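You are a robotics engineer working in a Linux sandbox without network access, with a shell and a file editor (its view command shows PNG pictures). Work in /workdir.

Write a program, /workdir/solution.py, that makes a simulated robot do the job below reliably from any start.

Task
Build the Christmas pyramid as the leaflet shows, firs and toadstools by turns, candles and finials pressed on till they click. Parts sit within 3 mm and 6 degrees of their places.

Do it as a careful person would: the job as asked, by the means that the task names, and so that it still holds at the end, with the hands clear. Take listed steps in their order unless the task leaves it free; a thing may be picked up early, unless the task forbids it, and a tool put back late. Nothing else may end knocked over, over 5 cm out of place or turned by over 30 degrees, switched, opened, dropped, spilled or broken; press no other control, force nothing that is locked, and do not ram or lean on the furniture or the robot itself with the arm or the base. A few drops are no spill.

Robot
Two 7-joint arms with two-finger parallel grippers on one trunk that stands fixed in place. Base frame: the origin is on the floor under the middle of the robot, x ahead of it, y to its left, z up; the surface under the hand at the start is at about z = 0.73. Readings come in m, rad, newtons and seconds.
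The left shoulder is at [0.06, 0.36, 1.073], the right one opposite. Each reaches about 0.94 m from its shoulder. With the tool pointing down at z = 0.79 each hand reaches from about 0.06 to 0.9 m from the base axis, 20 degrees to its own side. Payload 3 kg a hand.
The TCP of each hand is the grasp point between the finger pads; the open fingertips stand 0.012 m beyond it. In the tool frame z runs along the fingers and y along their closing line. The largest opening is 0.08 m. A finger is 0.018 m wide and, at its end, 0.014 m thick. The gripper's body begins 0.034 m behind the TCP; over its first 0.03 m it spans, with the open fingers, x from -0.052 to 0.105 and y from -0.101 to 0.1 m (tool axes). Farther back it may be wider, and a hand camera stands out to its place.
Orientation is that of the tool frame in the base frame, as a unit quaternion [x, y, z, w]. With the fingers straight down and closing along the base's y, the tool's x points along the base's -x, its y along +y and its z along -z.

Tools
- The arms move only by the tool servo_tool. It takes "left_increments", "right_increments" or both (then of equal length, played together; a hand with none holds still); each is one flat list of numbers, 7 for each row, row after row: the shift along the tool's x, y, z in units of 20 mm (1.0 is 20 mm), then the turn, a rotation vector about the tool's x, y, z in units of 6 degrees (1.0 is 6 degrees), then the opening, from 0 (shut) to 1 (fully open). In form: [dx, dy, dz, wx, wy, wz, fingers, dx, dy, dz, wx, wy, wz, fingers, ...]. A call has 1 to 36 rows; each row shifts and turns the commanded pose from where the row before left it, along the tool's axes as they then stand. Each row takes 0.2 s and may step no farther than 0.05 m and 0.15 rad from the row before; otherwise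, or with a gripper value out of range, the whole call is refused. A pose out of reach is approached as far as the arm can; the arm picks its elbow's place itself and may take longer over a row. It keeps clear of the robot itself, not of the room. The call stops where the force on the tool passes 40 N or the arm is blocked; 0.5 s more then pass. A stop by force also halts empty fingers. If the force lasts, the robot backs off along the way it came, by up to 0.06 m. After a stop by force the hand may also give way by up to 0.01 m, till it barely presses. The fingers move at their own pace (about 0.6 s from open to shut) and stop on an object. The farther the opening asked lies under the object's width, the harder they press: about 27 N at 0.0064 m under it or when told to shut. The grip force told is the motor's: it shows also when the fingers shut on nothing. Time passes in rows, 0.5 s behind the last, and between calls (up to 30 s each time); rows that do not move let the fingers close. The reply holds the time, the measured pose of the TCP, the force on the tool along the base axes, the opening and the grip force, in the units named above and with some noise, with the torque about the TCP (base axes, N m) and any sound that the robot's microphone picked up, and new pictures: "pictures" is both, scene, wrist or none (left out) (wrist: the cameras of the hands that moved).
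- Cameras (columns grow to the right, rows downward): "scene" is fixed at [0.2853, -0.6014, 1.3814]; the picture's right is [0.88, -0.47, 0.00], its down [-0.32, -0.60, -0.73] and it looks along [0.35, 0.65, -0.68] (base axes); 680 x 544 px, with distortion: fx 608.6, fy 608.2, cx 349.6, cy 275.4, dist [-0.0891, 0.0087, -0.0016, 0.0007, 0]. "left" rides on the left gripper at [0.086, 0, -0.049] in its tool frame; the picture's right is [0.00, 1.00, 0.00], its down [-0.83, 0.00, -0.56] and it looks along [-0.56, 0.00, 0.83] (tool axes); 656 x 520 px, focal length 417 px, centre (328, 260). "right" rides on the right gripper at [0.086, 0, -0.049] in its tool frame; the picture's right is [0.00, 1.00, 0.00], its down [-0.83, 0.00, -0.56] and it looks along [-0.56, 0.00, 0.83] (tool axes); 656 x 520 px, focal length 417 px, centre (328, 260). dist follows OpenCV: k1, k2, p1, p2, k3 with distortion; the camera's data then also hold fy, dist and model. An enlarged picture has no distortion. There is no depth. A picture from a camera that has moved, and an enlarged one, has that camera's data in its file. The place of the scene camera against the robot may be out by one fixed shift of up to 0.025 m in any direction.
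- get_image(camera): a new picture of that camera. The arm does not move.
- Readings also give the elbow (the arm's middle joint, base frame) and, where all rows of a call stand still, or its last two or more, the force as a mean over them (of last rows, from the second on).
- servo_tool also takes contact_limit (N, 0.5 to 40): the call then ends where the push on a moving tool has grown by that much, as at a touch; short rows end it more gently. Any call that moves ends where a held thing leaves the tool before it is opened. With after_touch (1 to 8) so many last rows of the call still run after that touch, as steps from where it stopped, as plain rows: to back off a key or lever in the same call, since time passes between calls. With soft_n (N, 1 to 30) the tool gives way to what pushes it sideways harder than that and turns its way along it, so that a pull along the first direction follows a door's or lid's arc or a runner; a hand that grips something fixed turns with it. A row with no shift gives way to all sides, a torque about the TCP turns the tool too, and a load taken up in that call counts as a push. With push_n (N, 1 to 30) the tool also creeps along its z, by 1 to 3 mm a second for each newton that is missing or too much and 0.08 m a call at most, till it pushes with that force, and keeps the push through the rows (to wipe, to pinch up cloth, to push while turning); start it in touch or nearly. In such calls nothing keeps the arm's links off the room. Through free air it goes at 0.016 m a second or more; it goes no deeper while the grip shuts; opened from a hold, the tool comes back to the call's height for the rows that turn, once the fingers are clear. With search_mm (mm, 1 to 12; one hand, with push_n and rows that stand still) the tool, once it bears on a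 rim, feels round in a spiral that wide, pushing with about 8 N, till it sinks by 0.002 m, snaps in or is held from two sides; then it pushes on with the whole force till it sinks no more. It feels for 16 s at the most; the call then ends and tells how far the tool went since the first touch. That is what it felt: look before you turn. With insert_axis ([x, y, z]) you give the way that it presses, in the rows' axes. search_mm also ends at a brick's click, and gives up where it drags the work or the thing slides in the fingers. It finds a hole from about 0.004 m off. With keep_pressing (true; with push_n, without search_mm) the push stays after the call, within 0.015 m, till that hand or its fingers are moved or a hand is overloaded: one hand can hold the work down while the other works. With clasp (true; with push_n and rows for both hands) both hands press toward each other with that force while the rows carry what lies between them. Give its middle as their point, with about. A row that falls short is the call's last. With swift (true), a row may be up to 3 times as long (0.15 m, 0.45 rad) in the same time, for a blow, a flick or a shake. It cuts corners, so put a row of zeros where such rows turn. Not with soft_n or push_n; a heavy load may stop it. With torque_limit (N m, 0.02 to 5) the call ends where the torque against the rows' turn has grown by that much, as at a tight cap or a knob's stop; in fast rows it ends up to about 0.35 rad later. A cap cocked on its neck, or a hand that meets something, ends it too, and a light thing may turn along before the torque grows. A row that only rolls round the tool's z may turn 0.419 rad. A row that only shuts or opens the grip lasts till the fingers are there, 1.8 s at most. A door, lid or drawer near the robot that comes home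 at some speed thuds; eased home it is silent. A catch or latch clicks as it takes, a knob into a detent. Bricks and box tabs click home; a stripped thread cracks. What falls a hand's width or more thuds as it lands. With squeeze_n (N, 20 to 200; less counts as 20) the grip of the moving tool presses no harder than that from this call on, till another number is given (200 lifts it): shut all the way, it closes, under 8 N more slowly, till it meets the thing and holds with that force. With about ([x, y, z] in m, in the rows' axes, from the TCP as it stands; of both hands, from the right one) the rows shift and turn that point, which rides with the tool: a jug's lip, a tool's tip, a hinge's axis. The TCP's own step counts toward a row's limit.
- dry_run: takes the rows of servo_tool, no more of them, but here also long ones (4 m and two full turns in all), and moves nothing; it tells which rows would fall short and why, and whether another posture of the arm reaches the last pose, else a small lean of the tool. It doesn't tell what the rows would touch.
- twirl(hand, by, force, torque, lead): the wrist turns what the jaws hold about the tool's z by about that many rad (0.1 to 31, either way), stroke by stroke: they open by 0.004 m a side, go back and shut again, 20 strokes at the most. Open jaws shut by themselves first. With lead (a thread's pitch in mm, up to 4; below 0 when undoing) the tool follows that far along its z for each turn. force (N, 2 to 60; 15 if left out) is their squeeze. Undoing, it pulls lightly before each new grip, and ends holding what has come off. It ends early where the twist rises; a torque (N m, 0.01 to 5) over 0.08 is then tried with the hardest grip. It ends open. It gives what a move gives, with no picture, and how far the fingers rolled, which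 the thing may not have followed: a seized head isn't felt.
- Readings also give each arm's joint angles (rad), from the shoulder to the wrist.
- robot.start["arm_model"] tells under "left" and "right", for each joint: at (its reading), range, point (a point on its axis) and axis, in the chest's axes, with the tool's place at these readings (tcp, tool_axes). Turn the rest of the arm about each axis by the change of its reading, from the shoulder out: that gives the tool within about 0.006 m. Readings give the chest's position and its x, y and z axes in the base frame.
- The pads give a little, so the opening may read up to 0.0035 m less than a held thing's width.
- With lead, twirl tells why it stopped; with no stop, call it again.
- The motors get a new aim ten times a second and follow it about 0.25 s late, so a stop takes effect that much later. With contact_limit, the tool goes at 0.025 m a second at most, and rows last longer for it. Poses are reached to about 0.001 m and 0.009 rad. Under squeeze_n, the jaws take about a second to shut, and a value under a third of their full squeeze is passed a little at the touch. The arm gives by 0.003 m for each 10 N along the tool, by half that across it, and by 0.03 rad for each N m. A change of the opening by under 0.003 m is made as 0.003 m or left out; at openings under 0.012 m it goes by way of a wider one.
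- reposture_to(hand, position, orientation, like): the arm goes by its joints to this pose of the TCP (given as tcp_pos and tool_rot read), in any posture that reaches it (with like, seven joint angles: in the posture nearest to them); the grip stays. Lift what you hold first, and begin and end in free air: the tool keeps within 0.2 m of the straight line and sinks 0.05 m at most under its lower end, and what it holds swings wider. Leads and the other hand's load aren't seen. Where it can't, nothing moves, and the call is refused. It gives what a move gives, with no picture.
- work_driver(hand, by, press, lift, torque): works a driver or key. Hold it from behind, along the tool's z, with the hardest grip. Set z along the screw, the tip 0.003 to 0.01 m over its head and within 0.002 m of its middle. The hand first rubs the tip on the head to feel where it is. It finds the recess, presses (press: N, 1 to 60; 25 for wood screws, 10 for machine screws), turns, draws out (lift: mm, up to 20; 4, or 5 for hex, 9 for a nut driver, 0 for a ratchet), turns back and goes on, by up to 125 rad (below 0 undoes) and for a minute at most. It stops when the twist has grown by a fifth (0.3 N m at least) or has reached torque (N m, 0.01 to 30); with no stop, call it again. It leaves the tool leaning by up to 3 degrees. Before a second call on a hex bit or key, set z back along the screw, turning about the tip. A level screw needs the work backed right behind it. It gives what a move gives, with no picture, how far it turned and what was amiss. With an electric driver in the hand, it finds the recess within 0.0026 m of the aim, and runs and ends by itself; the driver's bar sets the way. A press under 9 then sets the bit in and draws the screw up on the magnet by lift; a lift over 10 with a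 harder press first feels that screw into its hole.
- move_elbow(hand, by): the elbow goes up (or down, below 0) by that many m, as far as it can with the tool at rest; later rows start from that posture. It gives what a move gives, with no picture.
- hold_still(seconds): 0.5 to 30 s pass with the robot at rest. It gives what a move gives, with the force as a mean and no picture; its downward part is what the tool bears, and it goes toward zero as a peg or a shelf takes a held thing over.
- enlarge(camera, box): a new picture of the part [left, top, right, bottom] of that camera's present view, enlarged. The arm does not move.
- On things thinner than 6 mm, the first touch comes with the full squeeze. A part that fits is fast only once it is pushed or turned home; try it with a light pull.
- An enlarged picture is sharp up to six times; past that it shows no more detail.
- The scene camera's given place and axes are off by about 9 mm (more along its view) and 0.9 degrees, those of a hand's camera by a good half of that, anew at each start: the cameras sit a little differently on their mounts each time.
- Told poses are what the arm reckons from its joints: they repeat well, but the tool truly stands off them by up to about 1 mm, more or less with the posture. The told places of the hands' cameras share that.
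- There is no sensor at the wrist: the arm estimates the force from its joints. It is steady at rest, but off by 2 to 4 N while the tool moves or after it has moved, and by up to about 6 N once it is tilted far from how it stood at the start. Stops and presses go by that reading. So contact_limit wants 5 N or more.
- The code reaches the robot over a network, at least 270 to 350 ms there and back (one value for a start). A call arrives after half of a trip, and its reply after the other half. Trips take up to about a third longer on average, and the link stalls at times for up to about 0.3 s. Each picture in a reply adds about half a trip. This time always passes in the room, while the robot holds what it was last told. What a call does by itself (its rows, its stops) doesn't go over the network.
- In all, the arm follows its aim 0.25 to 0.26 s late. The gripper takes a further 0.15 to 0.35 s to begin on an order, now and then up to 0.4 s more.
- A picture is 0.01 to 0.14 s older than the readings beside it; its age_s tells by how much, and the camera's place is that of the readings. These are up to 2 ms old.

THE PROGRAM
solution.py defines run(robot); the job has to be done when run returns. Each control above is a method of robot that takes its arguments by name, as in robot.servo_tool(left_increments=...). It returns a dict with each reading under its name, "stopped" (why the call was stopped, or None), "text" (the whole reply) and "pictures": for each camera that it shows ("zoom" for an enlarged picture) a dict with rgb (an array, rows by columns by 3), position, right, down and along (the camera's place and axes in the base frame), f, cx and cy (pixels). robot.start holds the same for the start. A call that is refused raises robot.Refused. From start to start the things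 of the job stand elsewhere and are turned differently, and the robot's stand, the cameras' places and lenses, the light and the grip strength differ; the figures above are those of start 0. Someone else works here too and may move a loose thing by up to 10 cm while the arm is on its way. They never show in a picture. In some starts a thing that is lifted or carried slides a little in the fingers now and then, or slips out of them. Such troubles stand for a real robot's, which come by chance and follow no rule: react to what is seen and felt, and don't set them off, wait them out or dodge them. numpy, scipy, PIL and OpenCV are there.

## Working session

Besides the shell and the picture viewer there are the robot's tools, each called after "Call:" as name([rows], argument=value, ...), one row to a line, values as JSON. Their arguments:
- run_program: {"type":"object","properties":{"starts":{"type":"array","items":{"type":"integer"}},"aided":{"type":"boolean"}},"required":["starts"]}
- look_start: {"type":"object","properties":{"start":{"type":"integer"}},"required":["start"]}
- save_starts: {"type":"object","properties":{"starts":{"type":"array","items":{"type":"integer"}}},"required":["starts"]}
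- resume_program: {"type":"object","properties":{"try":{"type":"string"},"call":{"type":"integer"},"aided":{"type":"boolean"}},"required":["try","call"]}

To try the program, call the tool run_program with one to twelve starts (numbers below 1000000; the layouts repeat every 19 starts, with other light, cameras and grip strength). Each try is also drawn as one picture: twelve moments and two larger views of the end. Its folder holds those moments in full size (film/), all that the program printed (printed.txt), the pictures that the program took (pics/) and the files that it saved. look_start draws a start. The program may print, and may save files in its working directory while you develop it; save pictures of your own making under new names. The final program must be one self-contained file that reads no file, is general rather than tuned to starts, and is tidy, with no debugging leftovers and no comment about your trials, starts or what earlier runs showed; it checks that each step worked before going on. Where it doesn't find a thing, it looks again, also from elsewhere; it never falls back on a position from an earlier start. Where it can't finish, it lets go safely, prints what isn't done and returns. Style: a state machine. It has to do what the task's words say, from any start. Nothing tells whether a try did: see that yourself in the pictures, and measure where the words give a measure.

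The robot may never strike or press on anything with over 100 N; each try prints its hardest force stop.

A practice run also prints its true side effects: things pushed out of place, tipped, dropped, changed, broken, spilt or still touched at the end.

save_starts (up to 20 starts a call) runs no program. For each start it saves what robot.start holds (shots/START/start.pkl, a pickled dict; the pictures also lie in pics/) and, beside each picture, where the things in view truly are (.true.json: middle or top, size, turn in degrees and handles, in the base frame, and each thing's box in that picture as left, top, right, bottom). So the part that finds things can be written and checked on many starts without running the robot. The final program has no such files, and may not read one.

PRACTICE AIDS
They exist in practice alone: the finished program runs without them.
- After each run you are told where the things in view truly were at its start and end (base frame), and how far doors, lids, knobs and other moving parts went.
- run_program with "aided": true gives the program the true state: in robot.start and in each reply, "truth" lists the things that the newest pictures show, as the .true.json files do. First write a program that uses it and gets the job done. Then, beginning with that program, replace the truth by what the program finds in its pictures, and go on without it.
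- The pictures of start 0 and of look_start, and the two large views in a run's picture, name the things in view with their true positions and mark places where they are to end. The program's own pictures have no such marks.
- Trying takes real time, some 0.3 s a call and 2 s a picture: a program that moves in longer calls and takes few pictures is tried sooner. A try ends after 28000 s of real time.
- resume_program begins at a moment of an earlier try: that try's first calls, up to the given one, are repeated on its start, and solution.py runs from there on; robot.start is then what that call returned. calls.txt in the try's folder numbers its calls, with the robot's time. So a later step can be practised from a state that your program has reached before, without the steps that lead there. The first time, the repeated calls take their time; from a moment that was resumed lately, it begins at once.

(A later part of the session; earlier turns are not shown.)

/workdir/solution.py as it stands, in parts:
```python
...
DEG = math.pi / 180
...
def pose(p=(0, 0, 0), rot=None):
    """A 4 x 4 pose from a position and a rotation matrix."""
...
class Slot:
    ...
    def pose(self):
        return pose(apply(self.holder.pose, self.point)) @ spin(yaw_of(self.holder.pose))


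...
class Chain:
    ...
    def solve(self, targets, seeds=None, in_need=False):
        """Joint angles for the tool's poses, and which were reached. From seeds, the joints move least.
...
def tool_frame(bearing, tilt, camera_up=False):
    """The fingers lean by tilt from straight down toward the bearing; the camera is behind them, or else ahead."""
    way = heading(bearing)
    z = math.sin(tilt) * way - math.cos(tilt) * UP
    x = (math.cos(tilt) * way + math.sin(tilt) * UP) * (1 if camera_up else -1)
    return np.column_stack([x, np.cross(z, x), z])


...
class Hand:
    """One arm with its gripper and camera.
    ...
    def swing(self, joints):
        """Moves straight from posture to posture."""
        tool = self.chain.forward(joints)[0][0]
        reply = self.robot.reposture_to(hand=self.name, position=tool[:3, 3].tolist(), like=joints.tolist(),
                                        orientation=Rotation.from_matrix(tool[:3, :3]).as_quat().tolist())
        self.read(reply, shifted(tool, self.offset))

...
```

```bash
cd /workdir; cat > dev/endpics.py <<'E'
import sys,glob,cv2,numpy as np
rows=[]
for r in sys.argv[2:]:
    fs=sorted(glob.glob('/workdir/runs/%s/pics/*.png'%r))[-int(sys.argv[1]):]
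    ims=[cv2.imread(f) for f in fs]
    cv2.putText(ims[0],r,(5,25),0,0.8,(0,255,255),2)
    rows.append(np.hstack(ims))
cv2.imwrite('/workdir/view/a.png',np.vstack(rows))
E
python3 dev/endpics.py 3 043_start424; ls runs/043_start424/pics/*.png | wc -l; ls runs/043_start424/pics/*.png | sed 's/.*\///' | tr '\n' ' '
```

```text
112
000_left.png 000_right.png 000_scene.png 006_right.png 010_right.png 013_right.png 015_right.png 018_right.png 024_left.png 028_left.png 032_left.png 034_left.png 037_left.png 040_left.png 043_left.png 046_left.png 048_left.png 051_left.png 057_right.png 060_right.png 062_right.png 064_right.png 067_right.png 075_left.png 082_left.png 086_left.png 089_left.png 098_left.png 100_left.png 102_left.png 106_left.png 109_left.png 111_left.png 114_left.png 116_left.png 122_right.png 124_right.png 126_right.png 128_right.png 130_right.png 138_left.png 143_left.png 147_left.png 155_left.png 156_left.png 158_left.png 162_left.png 166_left.png 172_left.png 173_left.png 177_left.png 180_left.png 187_left.png 188_left.png 191_left.png 194_left.png 202_left.png 204_left.png 207_left.png 211_left.png 217_left.png 220_left.png 231_left.png 232_left.png 235_left.png 240_left.png 246_left.png 247_left.png 251_left.png 254_left.png 260_left.png 262_left.png 265_left.png 268_left.png 276_left.png 277_left.png 282_left.png 287_left.png 293_left.png 294_left.png 299_left.png 306_right.png 312_right.png 313_right.png 320_right.png 323_right.png 329_right.png 330_right.png 337_right.png 343_left.png 346_left.png 351_left.png 357_left.png 358_left.png 359_left.png 362_left.png 369_right.png 375_right.png 376_right.png 381_right.png 387_right.png 390_right.png 392_right.png 401_right.png 402_right.png 407_right.png 410_right.png 416_right.png 417_right.png 421_right.png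 424_right.png 427_right.png 
```

View /workdir/view/a.png

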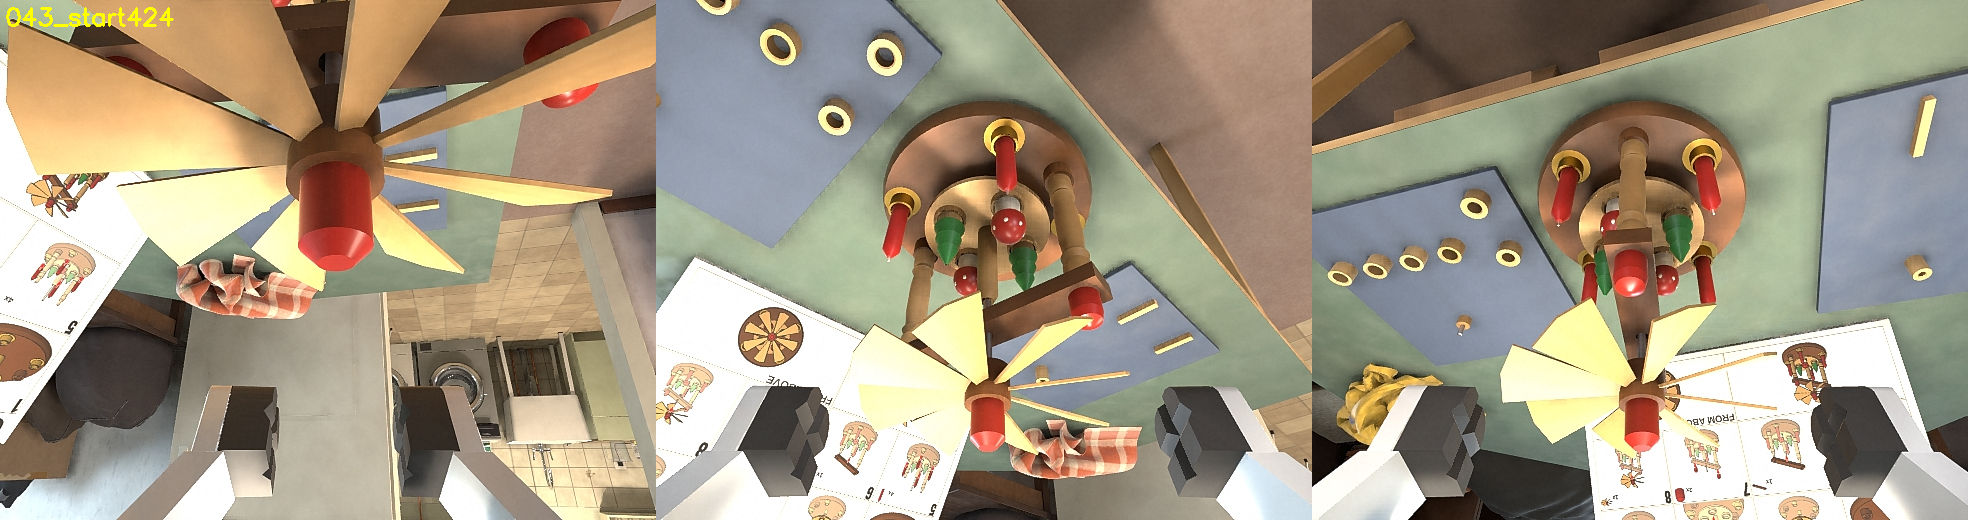

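Call:
run_program(starts=[425,426,428,429,430,431])

```text
start 425: the program ran to its end; ended at 816 s after 334 calls; force stops 0; side effects: none; picture: runs/044_start425/film.png
truly, at the start (base frame, m): pyramid foot middle [0.753, 0.056, 0.752], turned -86.0 degrees; pyramid turntable middle [0.808, 0.313, 0.829], turned 78.0 degrees; little fir middle [0.708, 0.435, 0.758], turned 130.0 degrees; toadstool middle [0.69, 0.23, 0.761], turned -61.0 degrees; little fir middle [0.67, 0.335, 0.768], turned -90.0 degrees; toadstool middle [0.832, 0.173, 0.743], turned -132.0 degrees; cross beam middle [0.572, 0.197, 0.746], turned 82.0 degrees; turned pillar middle [0.665, -0.116, 0.814], turned -87.0 degrees; turned pillar middle [0.6, -0.119, 0.814], turned -87.0 degrees; vane wheel middle [0.763, -0.221, 0.774], turned -87.0 degrees; red finial middle [0.534, -0.236, 0.739], turned -40.0 degrees; red finial middle [0.61, -0.355, 0.739], turned -119.0 degrees; pyramid candle middle [0.649, -0.172, 0.775], turned -87.0 degrees; pyramid candle middle [0.651, -0.216, 0.775], turned -87.0 degrees; pyramid candle middle [0.653, -0.26, 0.775], turned -87.0 degrees; pyramid candle middle [0.655, -0.304, 0.775], turned -87.0 degrees
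truly, at the end (base frame, m): pyramid foot middle [0.678, 0.03, 0.752], turned -8.0 degrees; pyramid turntable middle [0.677, 0.03, 0.843], turned 79.0 degrees; little fir middle [0.697, 0.001, 0.81], turned -4.0 degrees; toadstool middle [0.648, 0.01, 0.803], turned 75.0 degrees; little fir middle [0.657, 0.059, 0.81], turned -14.0 degrees; toadstool middle [0.706, 0.049, 0.804], turned -131.0 degrees; cross beam middle [0.678, 0.03, 0.884], turned 172.0 degrees; turned pillar middle [0.749, 0.019, 0.829], turned -72.0 degrees; turned pillar middle [0.607, 0.041, 0.829], turned -72.0 degrees; vane wheel middle [0.677, 0.03, 0.94], turned -57.0 degrees; red finial middle [0.749, 0.019, 0.902], turned 38.0 degrees; red finial middle [0.607, 0.041, 0.902], turned 10.0 degrees; pyramid candle middle [0.739, 0.076, 0.791], turned -130.0 degrees; pyramid candle middle [0.632, 0.091, 0.791], turned -118.0 degrees; pyramid candle middle [0.723, -0.031, 0.791], turned -27.0 degrees; pyramid candle middle [0.617, -0.015, 0.791], turned -72.0 degrees
The foot is in place.
The turntable is in place.
The fir is in place.
The toadstool is in place.
The fir is in place.
The toadstool is in place.
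The pillar is in place.
The pillar is in place.
The candle is in place.
The candle is in place.
The candle is in place.
The candle is in place.
approach: there is no room for the fingers beside the beam
The beam is in place.
The finial is in place.
The finial is in place.
The vane wheel is in place.
The pyramid is built.

start 426: the program ran to its end; ended at 745 s after 307 calls; force stops 0; side effects: none; picture: runs/044_start426/film.png
truly, at the start (base frame, m): pyramid foot middle [0.797, 0.14, 0.752], turned -96.0 degrees; pyramid turntable middle [0.843, 0.341, 0.829], turned -56.0 degrees; little fir middle [0.655, 0.551, 0.758], turned -164.0 degrees; toadstool middle [0.72, 0.385, 0.761], turned -90.0 degrees; little fir middle [0.72, 0.435, 0.768], turned -90.0 degrees; toadstool middle [0.684, 0.27, 0.743], turned -175.0 degrees; cross beam middle [0.655, 0.41, 0.754], turned -90.0 degrees; turned pillar middle [0.71, -0.015, 0.814], turned -90.0 degrees; turned pillar middle [0.645, -0.015, 0.814], turned -90.0 degrees; vane wheel middle [0.803, -0.125, 0.774], turned -90.0 degrees; red finial middle [0.627, -0.102, 0.749], turned 175.0 degrees; red finial middle [0.642, -0.18, 0.751], turned -90.0 degrees; pyramid candle middle [0.691, -0.07, 0.775], turned -90.0 degrees; pyramid candle middle [0.691, -0.114, 0.775], turned -90.0 degrees; pyramid candle middle [0.691, -0.158, 0.775], turned -90.0 degrees; pyramid candle middle [0.691, -0.202, 0.775], turned -90.0 degrees
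truly, at the end (base frame, m): pyramid foot middle [0.688, 0.129, 0.752], turned -10.0 degrees; pyramid turntable middle [0.688, 0.129, 0.843], turned -42.0 degrees; little fir middle [0.722, 0.131, 0.81], turned -164.0 degrees; toadstool middle [0.689, 0.095, 0.803], turned 90.0 degrees; little fir middle [0.653, 0.127, 0.81], turned -30.0 degrees; toadstool middle [0.686, 0.163, 0.804], turned 161.0 degrees; cross beam middle [0.688, 0.13, 0.884], turned -10.0 degrees; turned pillar middle [0.759, 0.117, 0.828], turned 0.0 degrees; turned pillar middle [0.617, 0.142, 0.828], turned -75.0 degrees; vane wheel middle [0.687, 0.129, 0.94], turned -60.0 degrees; red finial middle [0.617, 0.142, 0.902], turned 19.0 degrees; pyramid candle middle [0.75, 0.173, 0.791], turned -135.0 degrees; pyramid candle middle [0.644, 0.192, 0.791], turned -75.0 degrees; pyramid candle middle [0.732, 0.067, 0.791], turned -30.0 degrees; pyramid candle middle [0.625, 0.085, 0.791], turned -62.0 degrees
The foot is in place.
The turntable is in place.
The fir is in place.
The toadstool is in place.
The fir is in place.
The toadstool is in place.
The pillar is in place.
The pillar is in place.
The candle is in place.
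The candle is in place.
The candle is in place.
The candle is in place.
The beam is in place.
The finial is in place.
approach: the finial lies 6 mm and 2 degrees off
approach: the finial lies 6 mm and 0 degrees off
The finial is in place.
The vane wheel is in place.
The pyramid is built.

start 428: the program ran to its end; ended at 912 s after 366 calls; force stops 0; side effects: none; picture: runs/044_start428/film.png
truly, at the start (base frame, m): pyramid foot middle [0.767, 0.141, 0.752], turned -91.0 degrees; pyramid turntable middle [0.868, 0.396, 0.829], turned 50.0 degrees; little fir middle [0.671, 0.486, 0.768], turned -126.0 degrees; toadstool middle [0.71, 0.377, 0.761], turned 125.0 degrees; little fir middle [0.72, 0.435, 0.768], turned -90.0 degrees; toadstool middle [0.832, 0.273, 0.743], turned 177.0 degrees; cross beam middle [0.653, 0.363, 0.754], turned -96.0 degrees; turned pillar middle [0.71, -0.006, 0.814], turned -90.0 degrees; turned pillar middle [0.645, -0.006, 0.814], turned -90.0 degrees; vane wheel middle [0.802, -0.117, 0.774], turned -90.0 degrees; red finial middle [0.63, -0.057, 0.749], turned -149.0 degrees; red finial middle [0.622, -0.201, 0.749], turned -75.0 degrees; pyramid candle middle [0.691, -0.061, 0.775], turned -90.0 degrees; pyramid candle middle [0.69, -0.105, 0.775], turned -90.0 degrees; pyramid candle middle [0.69, -0.149, 0.775], turned -90.0 degrees; pyramid candle middle [0.69, -0.193, 0.775], turned -90.0 degrees
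truly, at the end (base frame, m): pyramid foot middle [0.696, 0.145, 0.752], turned -16.0 degrees; pyramid turntable middle [0.696, 0.144, 0.843], turned -177.0 degrees; little fir middle [0.673, 0.119, 0.81], turned 8.0 degrees; toadstool middle [0.722, 0.121, 0.803], turned 94.0 degrees; little fir middle [0.72, 0.17, 0.81], turned -106.0 degrees; toadstool middle [0.67, 0.168, 0.803], turned -161.0 degrees; cross beam middle [0.696, 0.145, 0.884], turned 164.0 degrees; turned pillar middle [0.766, 0.125, 0.828], turned -61.0 degrees; turned pillar middle [0.627, 0.164, 0.828], turned -76.0 degrees; vane wheel middle [0.696, 0.144, 0.94], turned -61.0 degrees; red finial middle [0.766, 0.125, 0.902], turned 65.0 degrees; red finial middle [0.627, 0.164, 0.902], turned 137.0 degrees; pyramid candle middle [0.763, 0.182, 0.791], turned -77.0 degrees; pyramid candle middle [0.659, 0.211, 0.791], turned -76.0 degrees; pyramid candle middle [0.63, 0.107, 0.791], turned -61.0 degrees; pyramid candle middle [0.734, 0.078, 0.791], turned -62.0 degrees
The foot is in place.
approach: the finial lies 7 mm and 4 degrees off
approach: the finial lies 8 mm and 3 degrees off
The turntable is in place.
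The fir is in place.
The toadstool is in place.
The fir is in place.
check: the toadstool does not show where it was put
approach: the toadstool lies 7 mm and 4 degrees off
The toadstool is in place.
The pillar is in place.
The pillar is in place.
The candle is in place.
The candle is in place.
The candle is in place.
The candle is in place.
The beam is in place.
approach: the finial lies 7 mm and 4 degrees off
The finial is in place.
The finial is in place.
The vane wheel is in place.
The pyramid is built.

start 429: the program ran to its end; ended at 727 s after 301 calls; force stops 0; side effects: none; picture: runs/044_start429/film.png
truly, at the start (base frame, m): pyramid foot middle [0.787, 0.154, 0.752], turned -93.0 degrees; pyramid turntable middle [0.843, 0.362, 0.829], turned -28.0 degrees; little fir middle [0.762, 0.527, 0.768], turned -46.0 degrees; toadstool middle [0.713, 0.389, 0.761], turned -90.0 degrees; little fir middle [0.696, 0.487, 0.768], turned -72.0 degrees; toadstool middle [0.64, 0.276, 0.743], turned -8.0 degrees; cross beam middle [0.648, 0.414, 0.754], turned -90.0 degrees; turned pillar middle [0.744, -0.011, 0.814], turned -90.0 degrees; turned pillar middle [0.679, -0.01, 0.814], turned -90.0 degrees; vane wheel middle [0.837, -0.121, 0.774], turned -90.0 degrees; red finial middle [0.679, -0.1, 0.749], turned 126.0 degrees; red finial middle [0.626, -0.241, 0.739], turned -173.0 degrees; pyramid candle middle [0.725, -0.066, 0.775], turned -90.0 degrees; pyramid candle middle [0.725, -0.11, 0.775], turned -90.0 degrees; pyramid candle middle [0.725, -0.154, 0.775], turned -90.0 degrees; pyramid candle middle [0.725, -0.198, 0.775], turned -90.0 degrees
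truly, at the end (base frame, m): pyramid foot middle [0.689, 0.129, 0.752], turned -10.0 degrees; pyramid turntable middle [0.689, 0.128, 0.843], turned -14.0 degrees; little fir middle [0.671, 0.158, 0.81], turned -18.0 degrees; toadstool middle [0.659, 0.11, 0.803], turned 73.0 degrees; little fir middle [0.707, 0.098, 0.81], turned -42.0 degrees; toadstool middle [0.718, 0.146, 0.804], turned 26.0 degrees; cross beam middle [0.689, 0.129, 0.884], turned -10.0 degrees; turned pillar middle [0.618, 0.141, 0.829], turned -77.0 degrees; turned pillar middle [0.76, 0.116, 0.829], turned -75.0 degrees; vane wheel middle [0.688, 0.128, 0.94], turned -48.0 degrees; red finial middle [0.618, 0.141, 0.902], turned -97.0 degrees; red finial middle [0.76, 0.116, 0.902], turned -82.0 degrees; pyramid candle middle [0.646, 0.191, 0.791], turned -76.0 degrees; pyramid candle middle [0.752, 0.172, 0.791], turned -155.0 degrees; pyramid candle middle [0.732, 0.066, 0.791], turned -31.0 degrees; pyramid candle middle [0.626, 0.085, 0.791], turned -76.0 degrees
The foot is in place.
The turntable is in place.
The fir is in place.
The toadstool is in place.
The fir is in place.
The toadstool is in place.
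The pillar is in place.
The pillar is in place.
The candle is in place.
The candle is in place.
The candle is in place.
The candle is in place.
The beam is in place.
The finial is in place.
The finial is in place.
The vane wheel is in place.
The pyramid is built.

start 430: the program ran to its end; ended at 784 s after 320 calls; force stops 0; side effects: none; picture: runs/044_start430/film.png
truly, at the start (base frame, m): pyramid foot middle [0.723, 0.121, 0.752], turned -87.0 degrees; pyramid turntable middle [0.82, 0.405, 0.829], turned 95.0 degrees; little fir middle [0.746, 0.499, 0.758], turned 177.0 degrees; toadstool middle [0.72, 0.293, 0.761], turned -176.0 degrees; little fir middle [0.67, 0.385, 0.768], turned -90.0 degrees; toadstool middle [0.789, 0.254, 0.761], turned 157.0 degrees; cross beam middle [0.608, 0.375, 0.754], turned 93.0 degrees; turned pillar middle [0.656, -0.058, 0.814], turned -92.0 degrees; turned pillar middle [0.591, -0.056, 0.814], turned -92.0 degrees; vane wheel middle [0.746, -0.171, 0.774], turned -92.0 degrees; red finial middle [0.597, -0.106, 0.749], turned -88.0 degrees; red finial middle [0.578, -0.322, 0.739], turned -40.0 degrees; pyramid candle middle [0.636, -0.113, 0.775], turned -92.0 degrees; pyramid candle middle [0.635, -0.157, 0.775], turned -92.0 degrees; pyramid candle middle [0.634, -0.201, 0.775], turned -92.0 degrees; pyramid candle middle [0.632, -0.245, 0.775], turned -92.0 degrees
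truly, at the end (base frame, m): pyramid foot middle [0.639, 0.091, 0.752], turned -9.0 degrees; pyramid turntable middle [0.638, 0.091, 0.843], turned 152.0 degrees; little fir middle [0.648, 0.057, 0.81], turned -109.0 degrees; toadstool middle [0.605, 0.081, 0.803], turned 7.0 degrees; little fir middle [0.628, 0.124, 0.81], turned -63.0 degrees; toadstool middle [0.671, 0.101, 0.804], turned 7.0 degrees; cross beam middle [0.639, 0.09, 0.884], turned 171.0 degrees; turned pillar middle [0.71, 0.079, 0.829], turned -77.0 degrees; turned pillar middle [0.567, 0.102, 0.829], turned -92.0 degrees; vane wheel middle [0.637, 0.091, 0.94], turned -77.0 degrees; red finial middle [0.71, 0.079, 0.902], turned 29.0 degrees; red finial middle [0.567, 0.102, 0.902], turned 176.0 degrees; pyramid candle middle [0.594, 0.153, 0.791], turned -45.0 degrees; pyramid candle middle [0.701, 0.135, 0.791], turned -135.0 degrees; pyramid candle middle [0.577, 0.046, 0.791], turned -77.0 degrees; pyramid candle middle [0.683, 0.029, 0.791], turned -18.0 degrees
The foot is in place.
The turntable is in place.
The fir is in place.
The toadstool is in place.
The fir is in place.
The toadstool is in place.
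The pillar is in place.
The pillar is in place.
The candle is in place.
The candle is in place.
The candle is in place.
The candle is in place.
The beam is in place.
The finial is in place.
approach: the finial lies 29 mm and 97 degrees off
The finial is in place.
The vane wheel is in place.
The pyramid is built.

start 431: the program ran to its end; ended at 835 s after 343 calls; force stops 0; side effects: none; picture: runs/044_start431/film.png
truly, at the start (base frame, m): pyramid foot middle [0.737, 0.055, 0.752], turned -91.0 degrees; pyramid turntable middle [0.796, 0.239, 0.829], turned 76.0 degrees; little fir middle [0.658, 0.482, 0.739], turned 141.0 degrees; toadstool middle [0.653, 0.286, 0.761], turned -92.0 degrees; little fir middle [0.646, 0.358, 0.768], turned -148.0 degrees; toadstool middle [0.703, 0.252, 0.761], turned -69.0 degrees; cross beam middle [0.545, 0.2, 0.742], turned -65.0 degrees; turned pillar middle [0.687, -0.117, 0.814], turned -94.0 degrees; turned pillar middle [0.622, -0.112, 0.814], turned -94.0 degrees; vane wheel middle [0.771, -0.234, 0.774], turned -94.0 degrees; red finial middle [0.634, -0.166, 0.749], turned 12.0 degrees; red finial middle [0.608, -0.321, 0.749], turned -29.0 degrees; pyramid candle middle [0.664, -0.17, 0.775], turned -94.0 degrees; pyramid candle middle [0.66, -0.214, 0.775], turned -94.0 degrees; pyramid candle middle [0.657, -0.258, 0.775], turned -94.0 degrees; pyramid candle middle [0.654, -0.302, 0.775], turned -94.0 degrees
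truly, at the end (base frame, m): pyramid foot middle [0.679, 0.03, 0.752], turned -10.0 degrees; pyramid turntable middle [0.68, 0.03, 0.843], turned 178.0 degrees; little fir middle [0.705, 0.053, 0.81], turned 78.0 degrees; toadstool middle [0.703, 0.004, 0.803], turned 146.0 degrees; little fir middle [0.654, 0.006, 0.81], turned -1.0 degrees; toadstool middle [0.656, 0.055, 0.804], turned 164.0 degrees; cross beam middle [0.679, 0.03, 0.884], turned 170.0 degrees; turned pillar middle [0.609, 0.043, 0.829], turned -110.0 degrees; vane wheel middle [0.68, 0.03, 0.94], turned -65.0 degrees; red finial middle [0.75, 0.017, 0.902], turned -100.0 degrees; red finial middle [0.609, 0.043, 0.902], turned 168.0 degrees; pyramid candle middle [0.636, 0.093, 0.791], turned -93.0 degrees; pyramid candle middle [0.742, 0.074, 0.791], turned -125.0 degrees; pyramid candle middle [0.617, -0.013, 0.791], turned -81.0 degrees; pyramid candle middle [0.723, -0.033, 0.791], turned -20.0 degrees
The foot is in place.
The turntable is in place.
The fir is in place.
The toadstool is in place.
The fir is in place.
approach: the toadstool is not where it was
The toadstool is in place.
The pillar is in place.
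The pillar is in place.
The candle is in place.
The candle is in place.
The candle is in place.
The candle is in place.
The beam is in place.
The finial is in place.
The finial is in place.
The vane wheel is in place.
The pyramid is built.
```

```bash
cd /workdir; python3 dev/endpics.py 3 044_start426 044_start431; for r in 043_start424 044_start426; do echo $r; tail -22 runs/$r/calls.txt | tr '\n' ';'; echo; done
```

```text
043_start424
361 861.6 s reposture_to;362 864.0 s reposture_to;363 865.5 s servo_tool;364 868.9 s servo_tool;365 870.4 s servo_tool;366 872.4 s servo_tool;367 874.1 s reposture_to;368 875.7 s reposture_to;369 876.8 s servo_tool;370 879.8 s servo_tool;371 883.4 s servo_tool;372 884.9 s servo_tool;373 887.4 s servo_tool;374 890.1 s reposture_to;375 891.5 s servo_tool;376 891.9 s get_image;377 894.2 s reposture_to;378 896.1 s reposture_to;379 896.5 s get_image;380 901.0 s reposture_to;381 903.2 s reposture_to;382 905.4 s reposture_to;
044_start426
286 697.0 s reposture_to;287 699.2 s reposture_to;288 700.7 s servo_tool;289 704.2 s servo_tool;290 705.5 s servo_tool;291 707.6 s servo_tool;292 710.1 s reposture_to;293 711.5 s reposture_to;294 713.3 s servo_tool;295 717.0 s servo_tool;296 721.4 s servo_tool;297 723.2 s servo_tool;298 725.5 s servo_tool;299 729.0 s reposture_to;300 731.0 s servo_tool;301 731.3 s get_image;302 733.7 s reposture_to;303 735.7 s reposture_to;304 736.1 s get_image;305 739.9 s reposture_to;306 742.0 s reposture_to;307 745.0 s reposture_to;
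```

View /workdir/view/a.png

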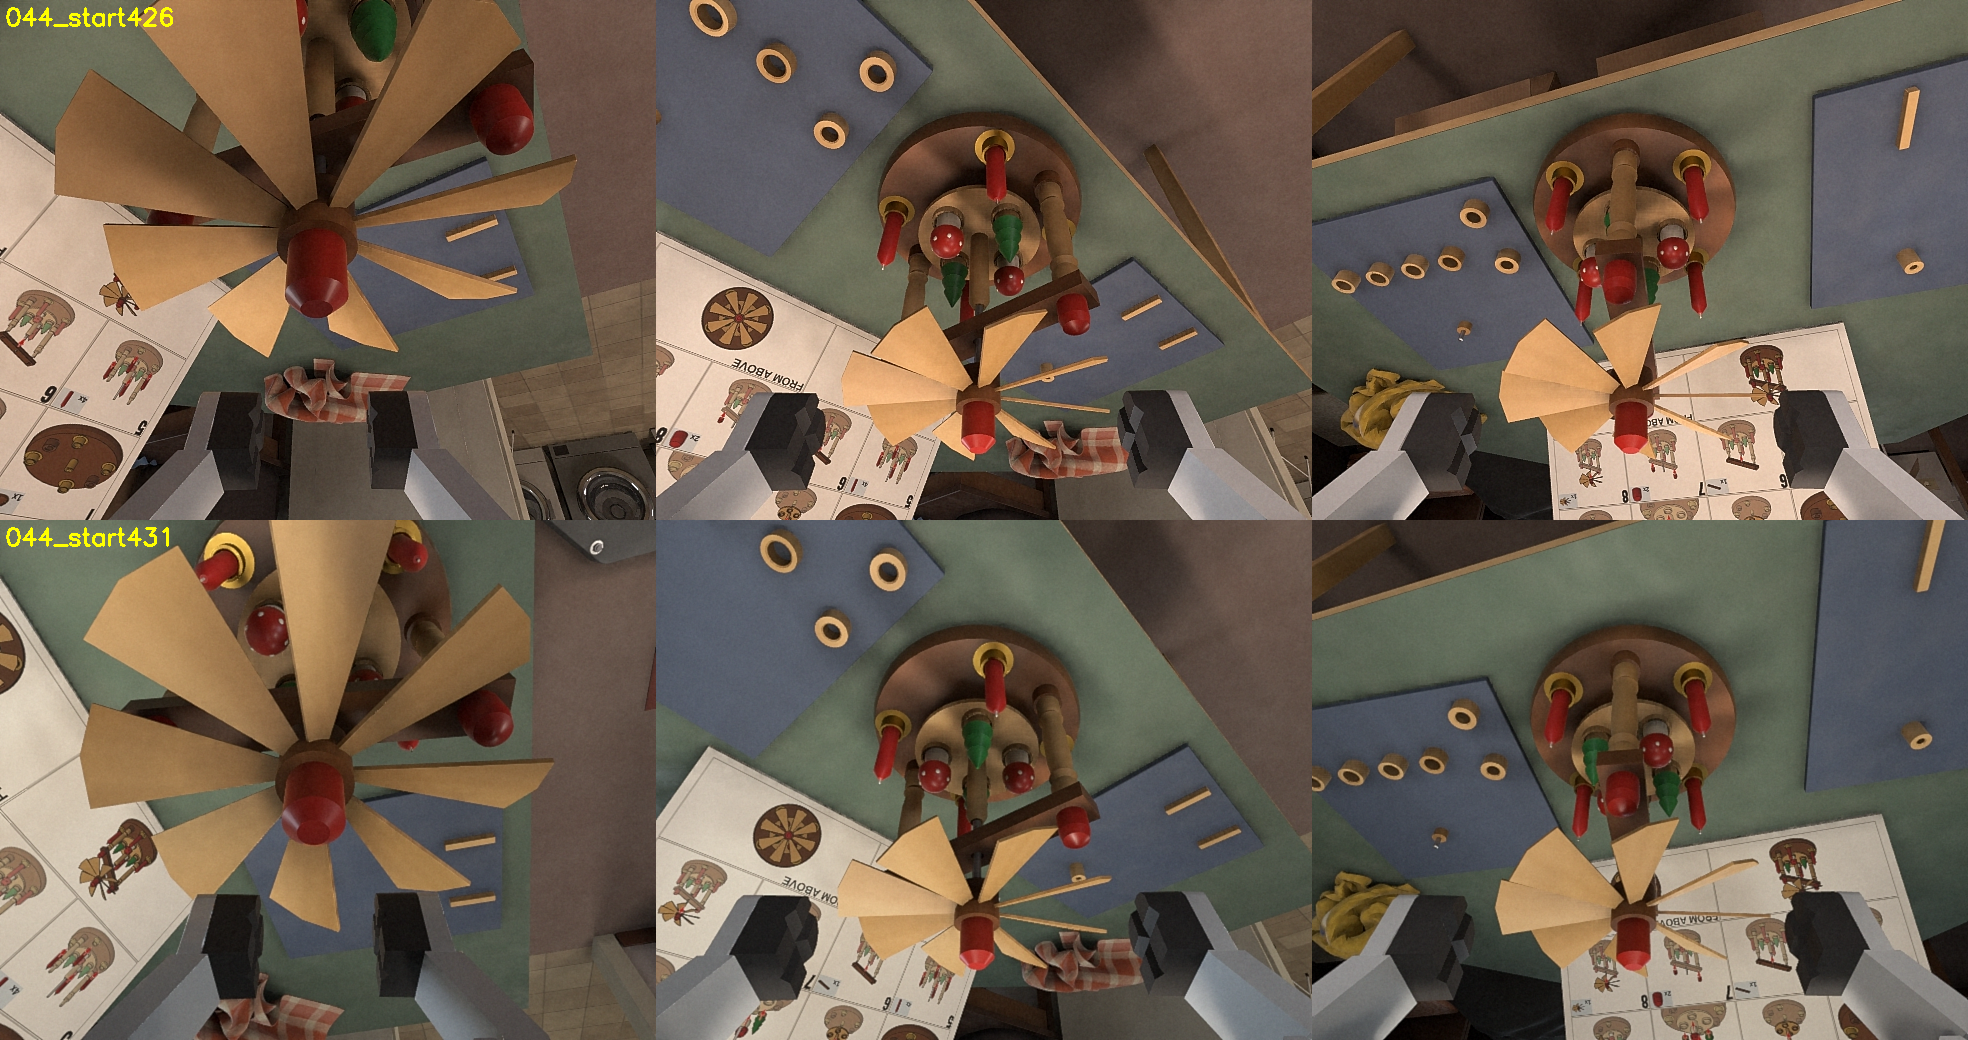

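```bash
cd /workdir; cmp solution.py dev/final_v5.py && cat > dev/probe.py <<'E'


def run(robot):
    hand = Hand(robot, "right")
    for p, b, t in (((0.62, -0.14, 1.08), 45, 10), ((0.69, -0.10, 1.0), 75, 35)):
        hand.swing(hand.chain.solve(pose(p, tool_frame(b * DEG, t * DEG)))[0][0])
    r = robot.get_image(camera="right")
    print([(x["name"], x["centre"], x["tilt"]) for x in r["truth"] if "finial" in x["name"] or "pillar" in x["name"]])
E
cat dev/final_v5.py dev/probe.py > solution.py
```

```text
(no output)
```

Call:
resume_program(try="runs/043_start424", call=382, aided=true)

```text
start 424: the program ran to its end; ended at 912 s after 3 calls; force stops 0; side effects: none; picture: runs/045_start424/film.png
truly, at the start (base frame, m): pyramid foot middle [0.759, 0.187, 0.752], turned -87.0 degrees; pyramid turntable middle [0.824, 0.396, 0.829], turned 84.0 degrees; little fir middle [0.706, 0.609, 0.758], turned 11.0 degrees; toadstool middle [0.737, 0.436, 0.761], turned -91.0 degrees; little fir middle [0.737, 0.486, 0.768], turned -91.0 degrees; toadstool middle [0.736, 0.386, 0.761], turned -91.0 degrees; cross beam middle [0.672, 0.462, 0.754], turned -91.0 degrees; turned pillar middle [0.71, 0.035, 0.814], turned -90.0 degrees; turned pillar middle [0.645, 0.035, 0.814], turned -90.0 degrees; vane wheel middle [0.803, -0.075, 0.774], turned -90.0 degrees; red finial middle [0.628, -0.007, 0.749], turned -39.0 degrees; red finial middle [0.641, -0.19, 0.739], turned 96.0 degrees; pyramid candle middle [0.691, -0.02, 0.775], turned -90.0 degrees; pyramid candle middle [0.691, -0.064, 0.775], turned -90.0 degrees; pyramid candle middle [0.691, -0.108, 0.775], turned -90.0 degrees; pyramid candle middle [0.691, -0.152, 0.775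], turned -90.0 degrees
truly, at the end (base frame, m): pyramid foot middle [0.689, 0.181, 0.752], turned -10.0 degrees; pyramid turntable middle [0.689, 0.18, 0.843], turned 63.0 degrees; little fir middle [0.699, 0.147, 0.81], turned 160.0 degrees; toadstool middle [0.656, 0.17, 0.803], turned 58.0 degrees; little fir middle [0.678, 0.214, 0.81], turned -48.0 degrees; toadstool middle [0.721, 0.191, 0.804], turned 60.0 degrees; cross beam middle [0.689, 0.18, 0.884], turned 170.0 degrees; turned pillar middle [0.76, 0.168, 0.828], turned -75.0 degrees; turned pillar middle [0.618, 0.193, 0.828], turned -14.0 degrees; vane wheel middle [0.688, 0.18, 0.94], turned -75.0 degrees; red finial middle [0.618, 0.193, 0.902], turned 175.0 degrees; red finial middle [0.76, 0.168, 0.902], turned 67.0 degrees; pyramid candle middle [0.645, 0.243, 0.791], turned -105.0 degrees; pyramid candle middle [0.751, 0.225, 0.791], turned -135.0 degrees; pyramid candle middle [0.733, 0.118, 0.791], turned -32.0 degrees; pyramid candle middle [0.627, 0.136, 0.791], turned -60.0 degrees
[('turned pillar', [0.76, 0.168, 0.828], 0), ('turned pillar', [0.618, 0.193, 0.828], 0), ('red finial', [0.618, 0.193, 0.902], 0), ('red finial', [0.76, 0.168, 0.902], 0)]
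```

Call:
resume_program(try="runs/044_start426", call=307, aided=true)

```text
start 426: the program ran to its end; ended at 751 s after 3 calls; force stops 0; side effects: none; picture: runs/046_start426/film.png
truly, at the start (base frame, m): pyramid foot middle [0.797, 0.14, 0.752], turned -96.0 degrees; pyramid turntable middle [0.843, 0.341, 0.829], turned -56.0 degrees; little fir middle [0.655, 0.551, 0.758], turned -164.0 degrees; toadstool middle [0.72, 0.385, 0.761], turned -90.0 degrees; little fir middle [0.72, 0.435, 0.768], turned -90.0 degrees; toadstool middle [0.684, 0.27, 0.743], turned -175.0 degrees; cross beam middle [0.655, 0.41, 0.754], turned -90.0 degrees; turned pillar middle [0.71, -0.015, 0.814], turned -90.0 degrees; turned pillar middle [0.645, -0.015, 0.814], turned -90.0 degrees; vane wheel middle [0.803, -0.125, 0.774], turned -90.0 degrees; red finial middle [0.627, -0.102, 0.749], turned 175.0 degrees; red finial middle [0.642, -0.18, 0.751], turned -90.0 degrees; pyramid candle middle [0.691, -0.07, 0.775], turned -90.0 degrees; pyramid candle middle [0.691, -0.114, 0.775], turned -90.0 degrees; pyramid candle middle [0.691, -0.158, 0.775], turned -90.0 degrees; pyramid candle middle [0.691, -0.202, 0.775], turned -90.0 degrees
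truly, at the end (base frame, m): pyramid foot middle [0.688, 0.129, 0.752], turned -10.0 degrees; pyramid turntable middle [0.688, 0.129, 0.843], turned -42.0 degrees; little fir middle [0.722, 0.131, 0.81], turned -164.0 degrees; toadstool middle [0.689, 0.095, 0.803], turned 90.0 degrees; little fir middle [0.653, 0.127, 0.81], turned -30.0 degrees; toadstool middle [0.686, 0.163, 0.804], turned 161.0 degrees; cross beam middle [0.688, 0.13, 0.884], turned -10.0 degrees; turned pillar middle [0.759, 0.117, 0.828], turned 0.0 degrees; turned pillar middle [0.617, 0.142, 0.828], turned -75.0 degrees; vane wheel middle [0.687, 0.129, 0.94], turned -60.0 degrees; red finial middle [0.759, 0.117, 0.902], turned -79.0 degrees; red finial middle [0.617, 0.142, 0.902], turned 19.0 degrees; pyramid candle middle [0.75, 0.173, 0.791], turned -135.0 degrees; pyramid candle middle [0.644, 0.192, 0.791], turned -75.0 degrees; pyramid candle middle [0.732, 0.067, 0.791], turned -30.0 degrees; pyramid candle middle [0.625, 0.085, 0.791], turned -62.0 degrees
[('turned pillar', [0.759, 0.117, 0.828], 0), ('turned pillar', [0.617, 0.142, 0.828], 0), ('red finial', [0.759, 0.117, 0.902], 0), ('red finial', [0.617, 0.142, 0.902], 0)]
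```

```bash
cd /workdir; cp dev/final_v5.py solution.py
```

```text
(no output)
```

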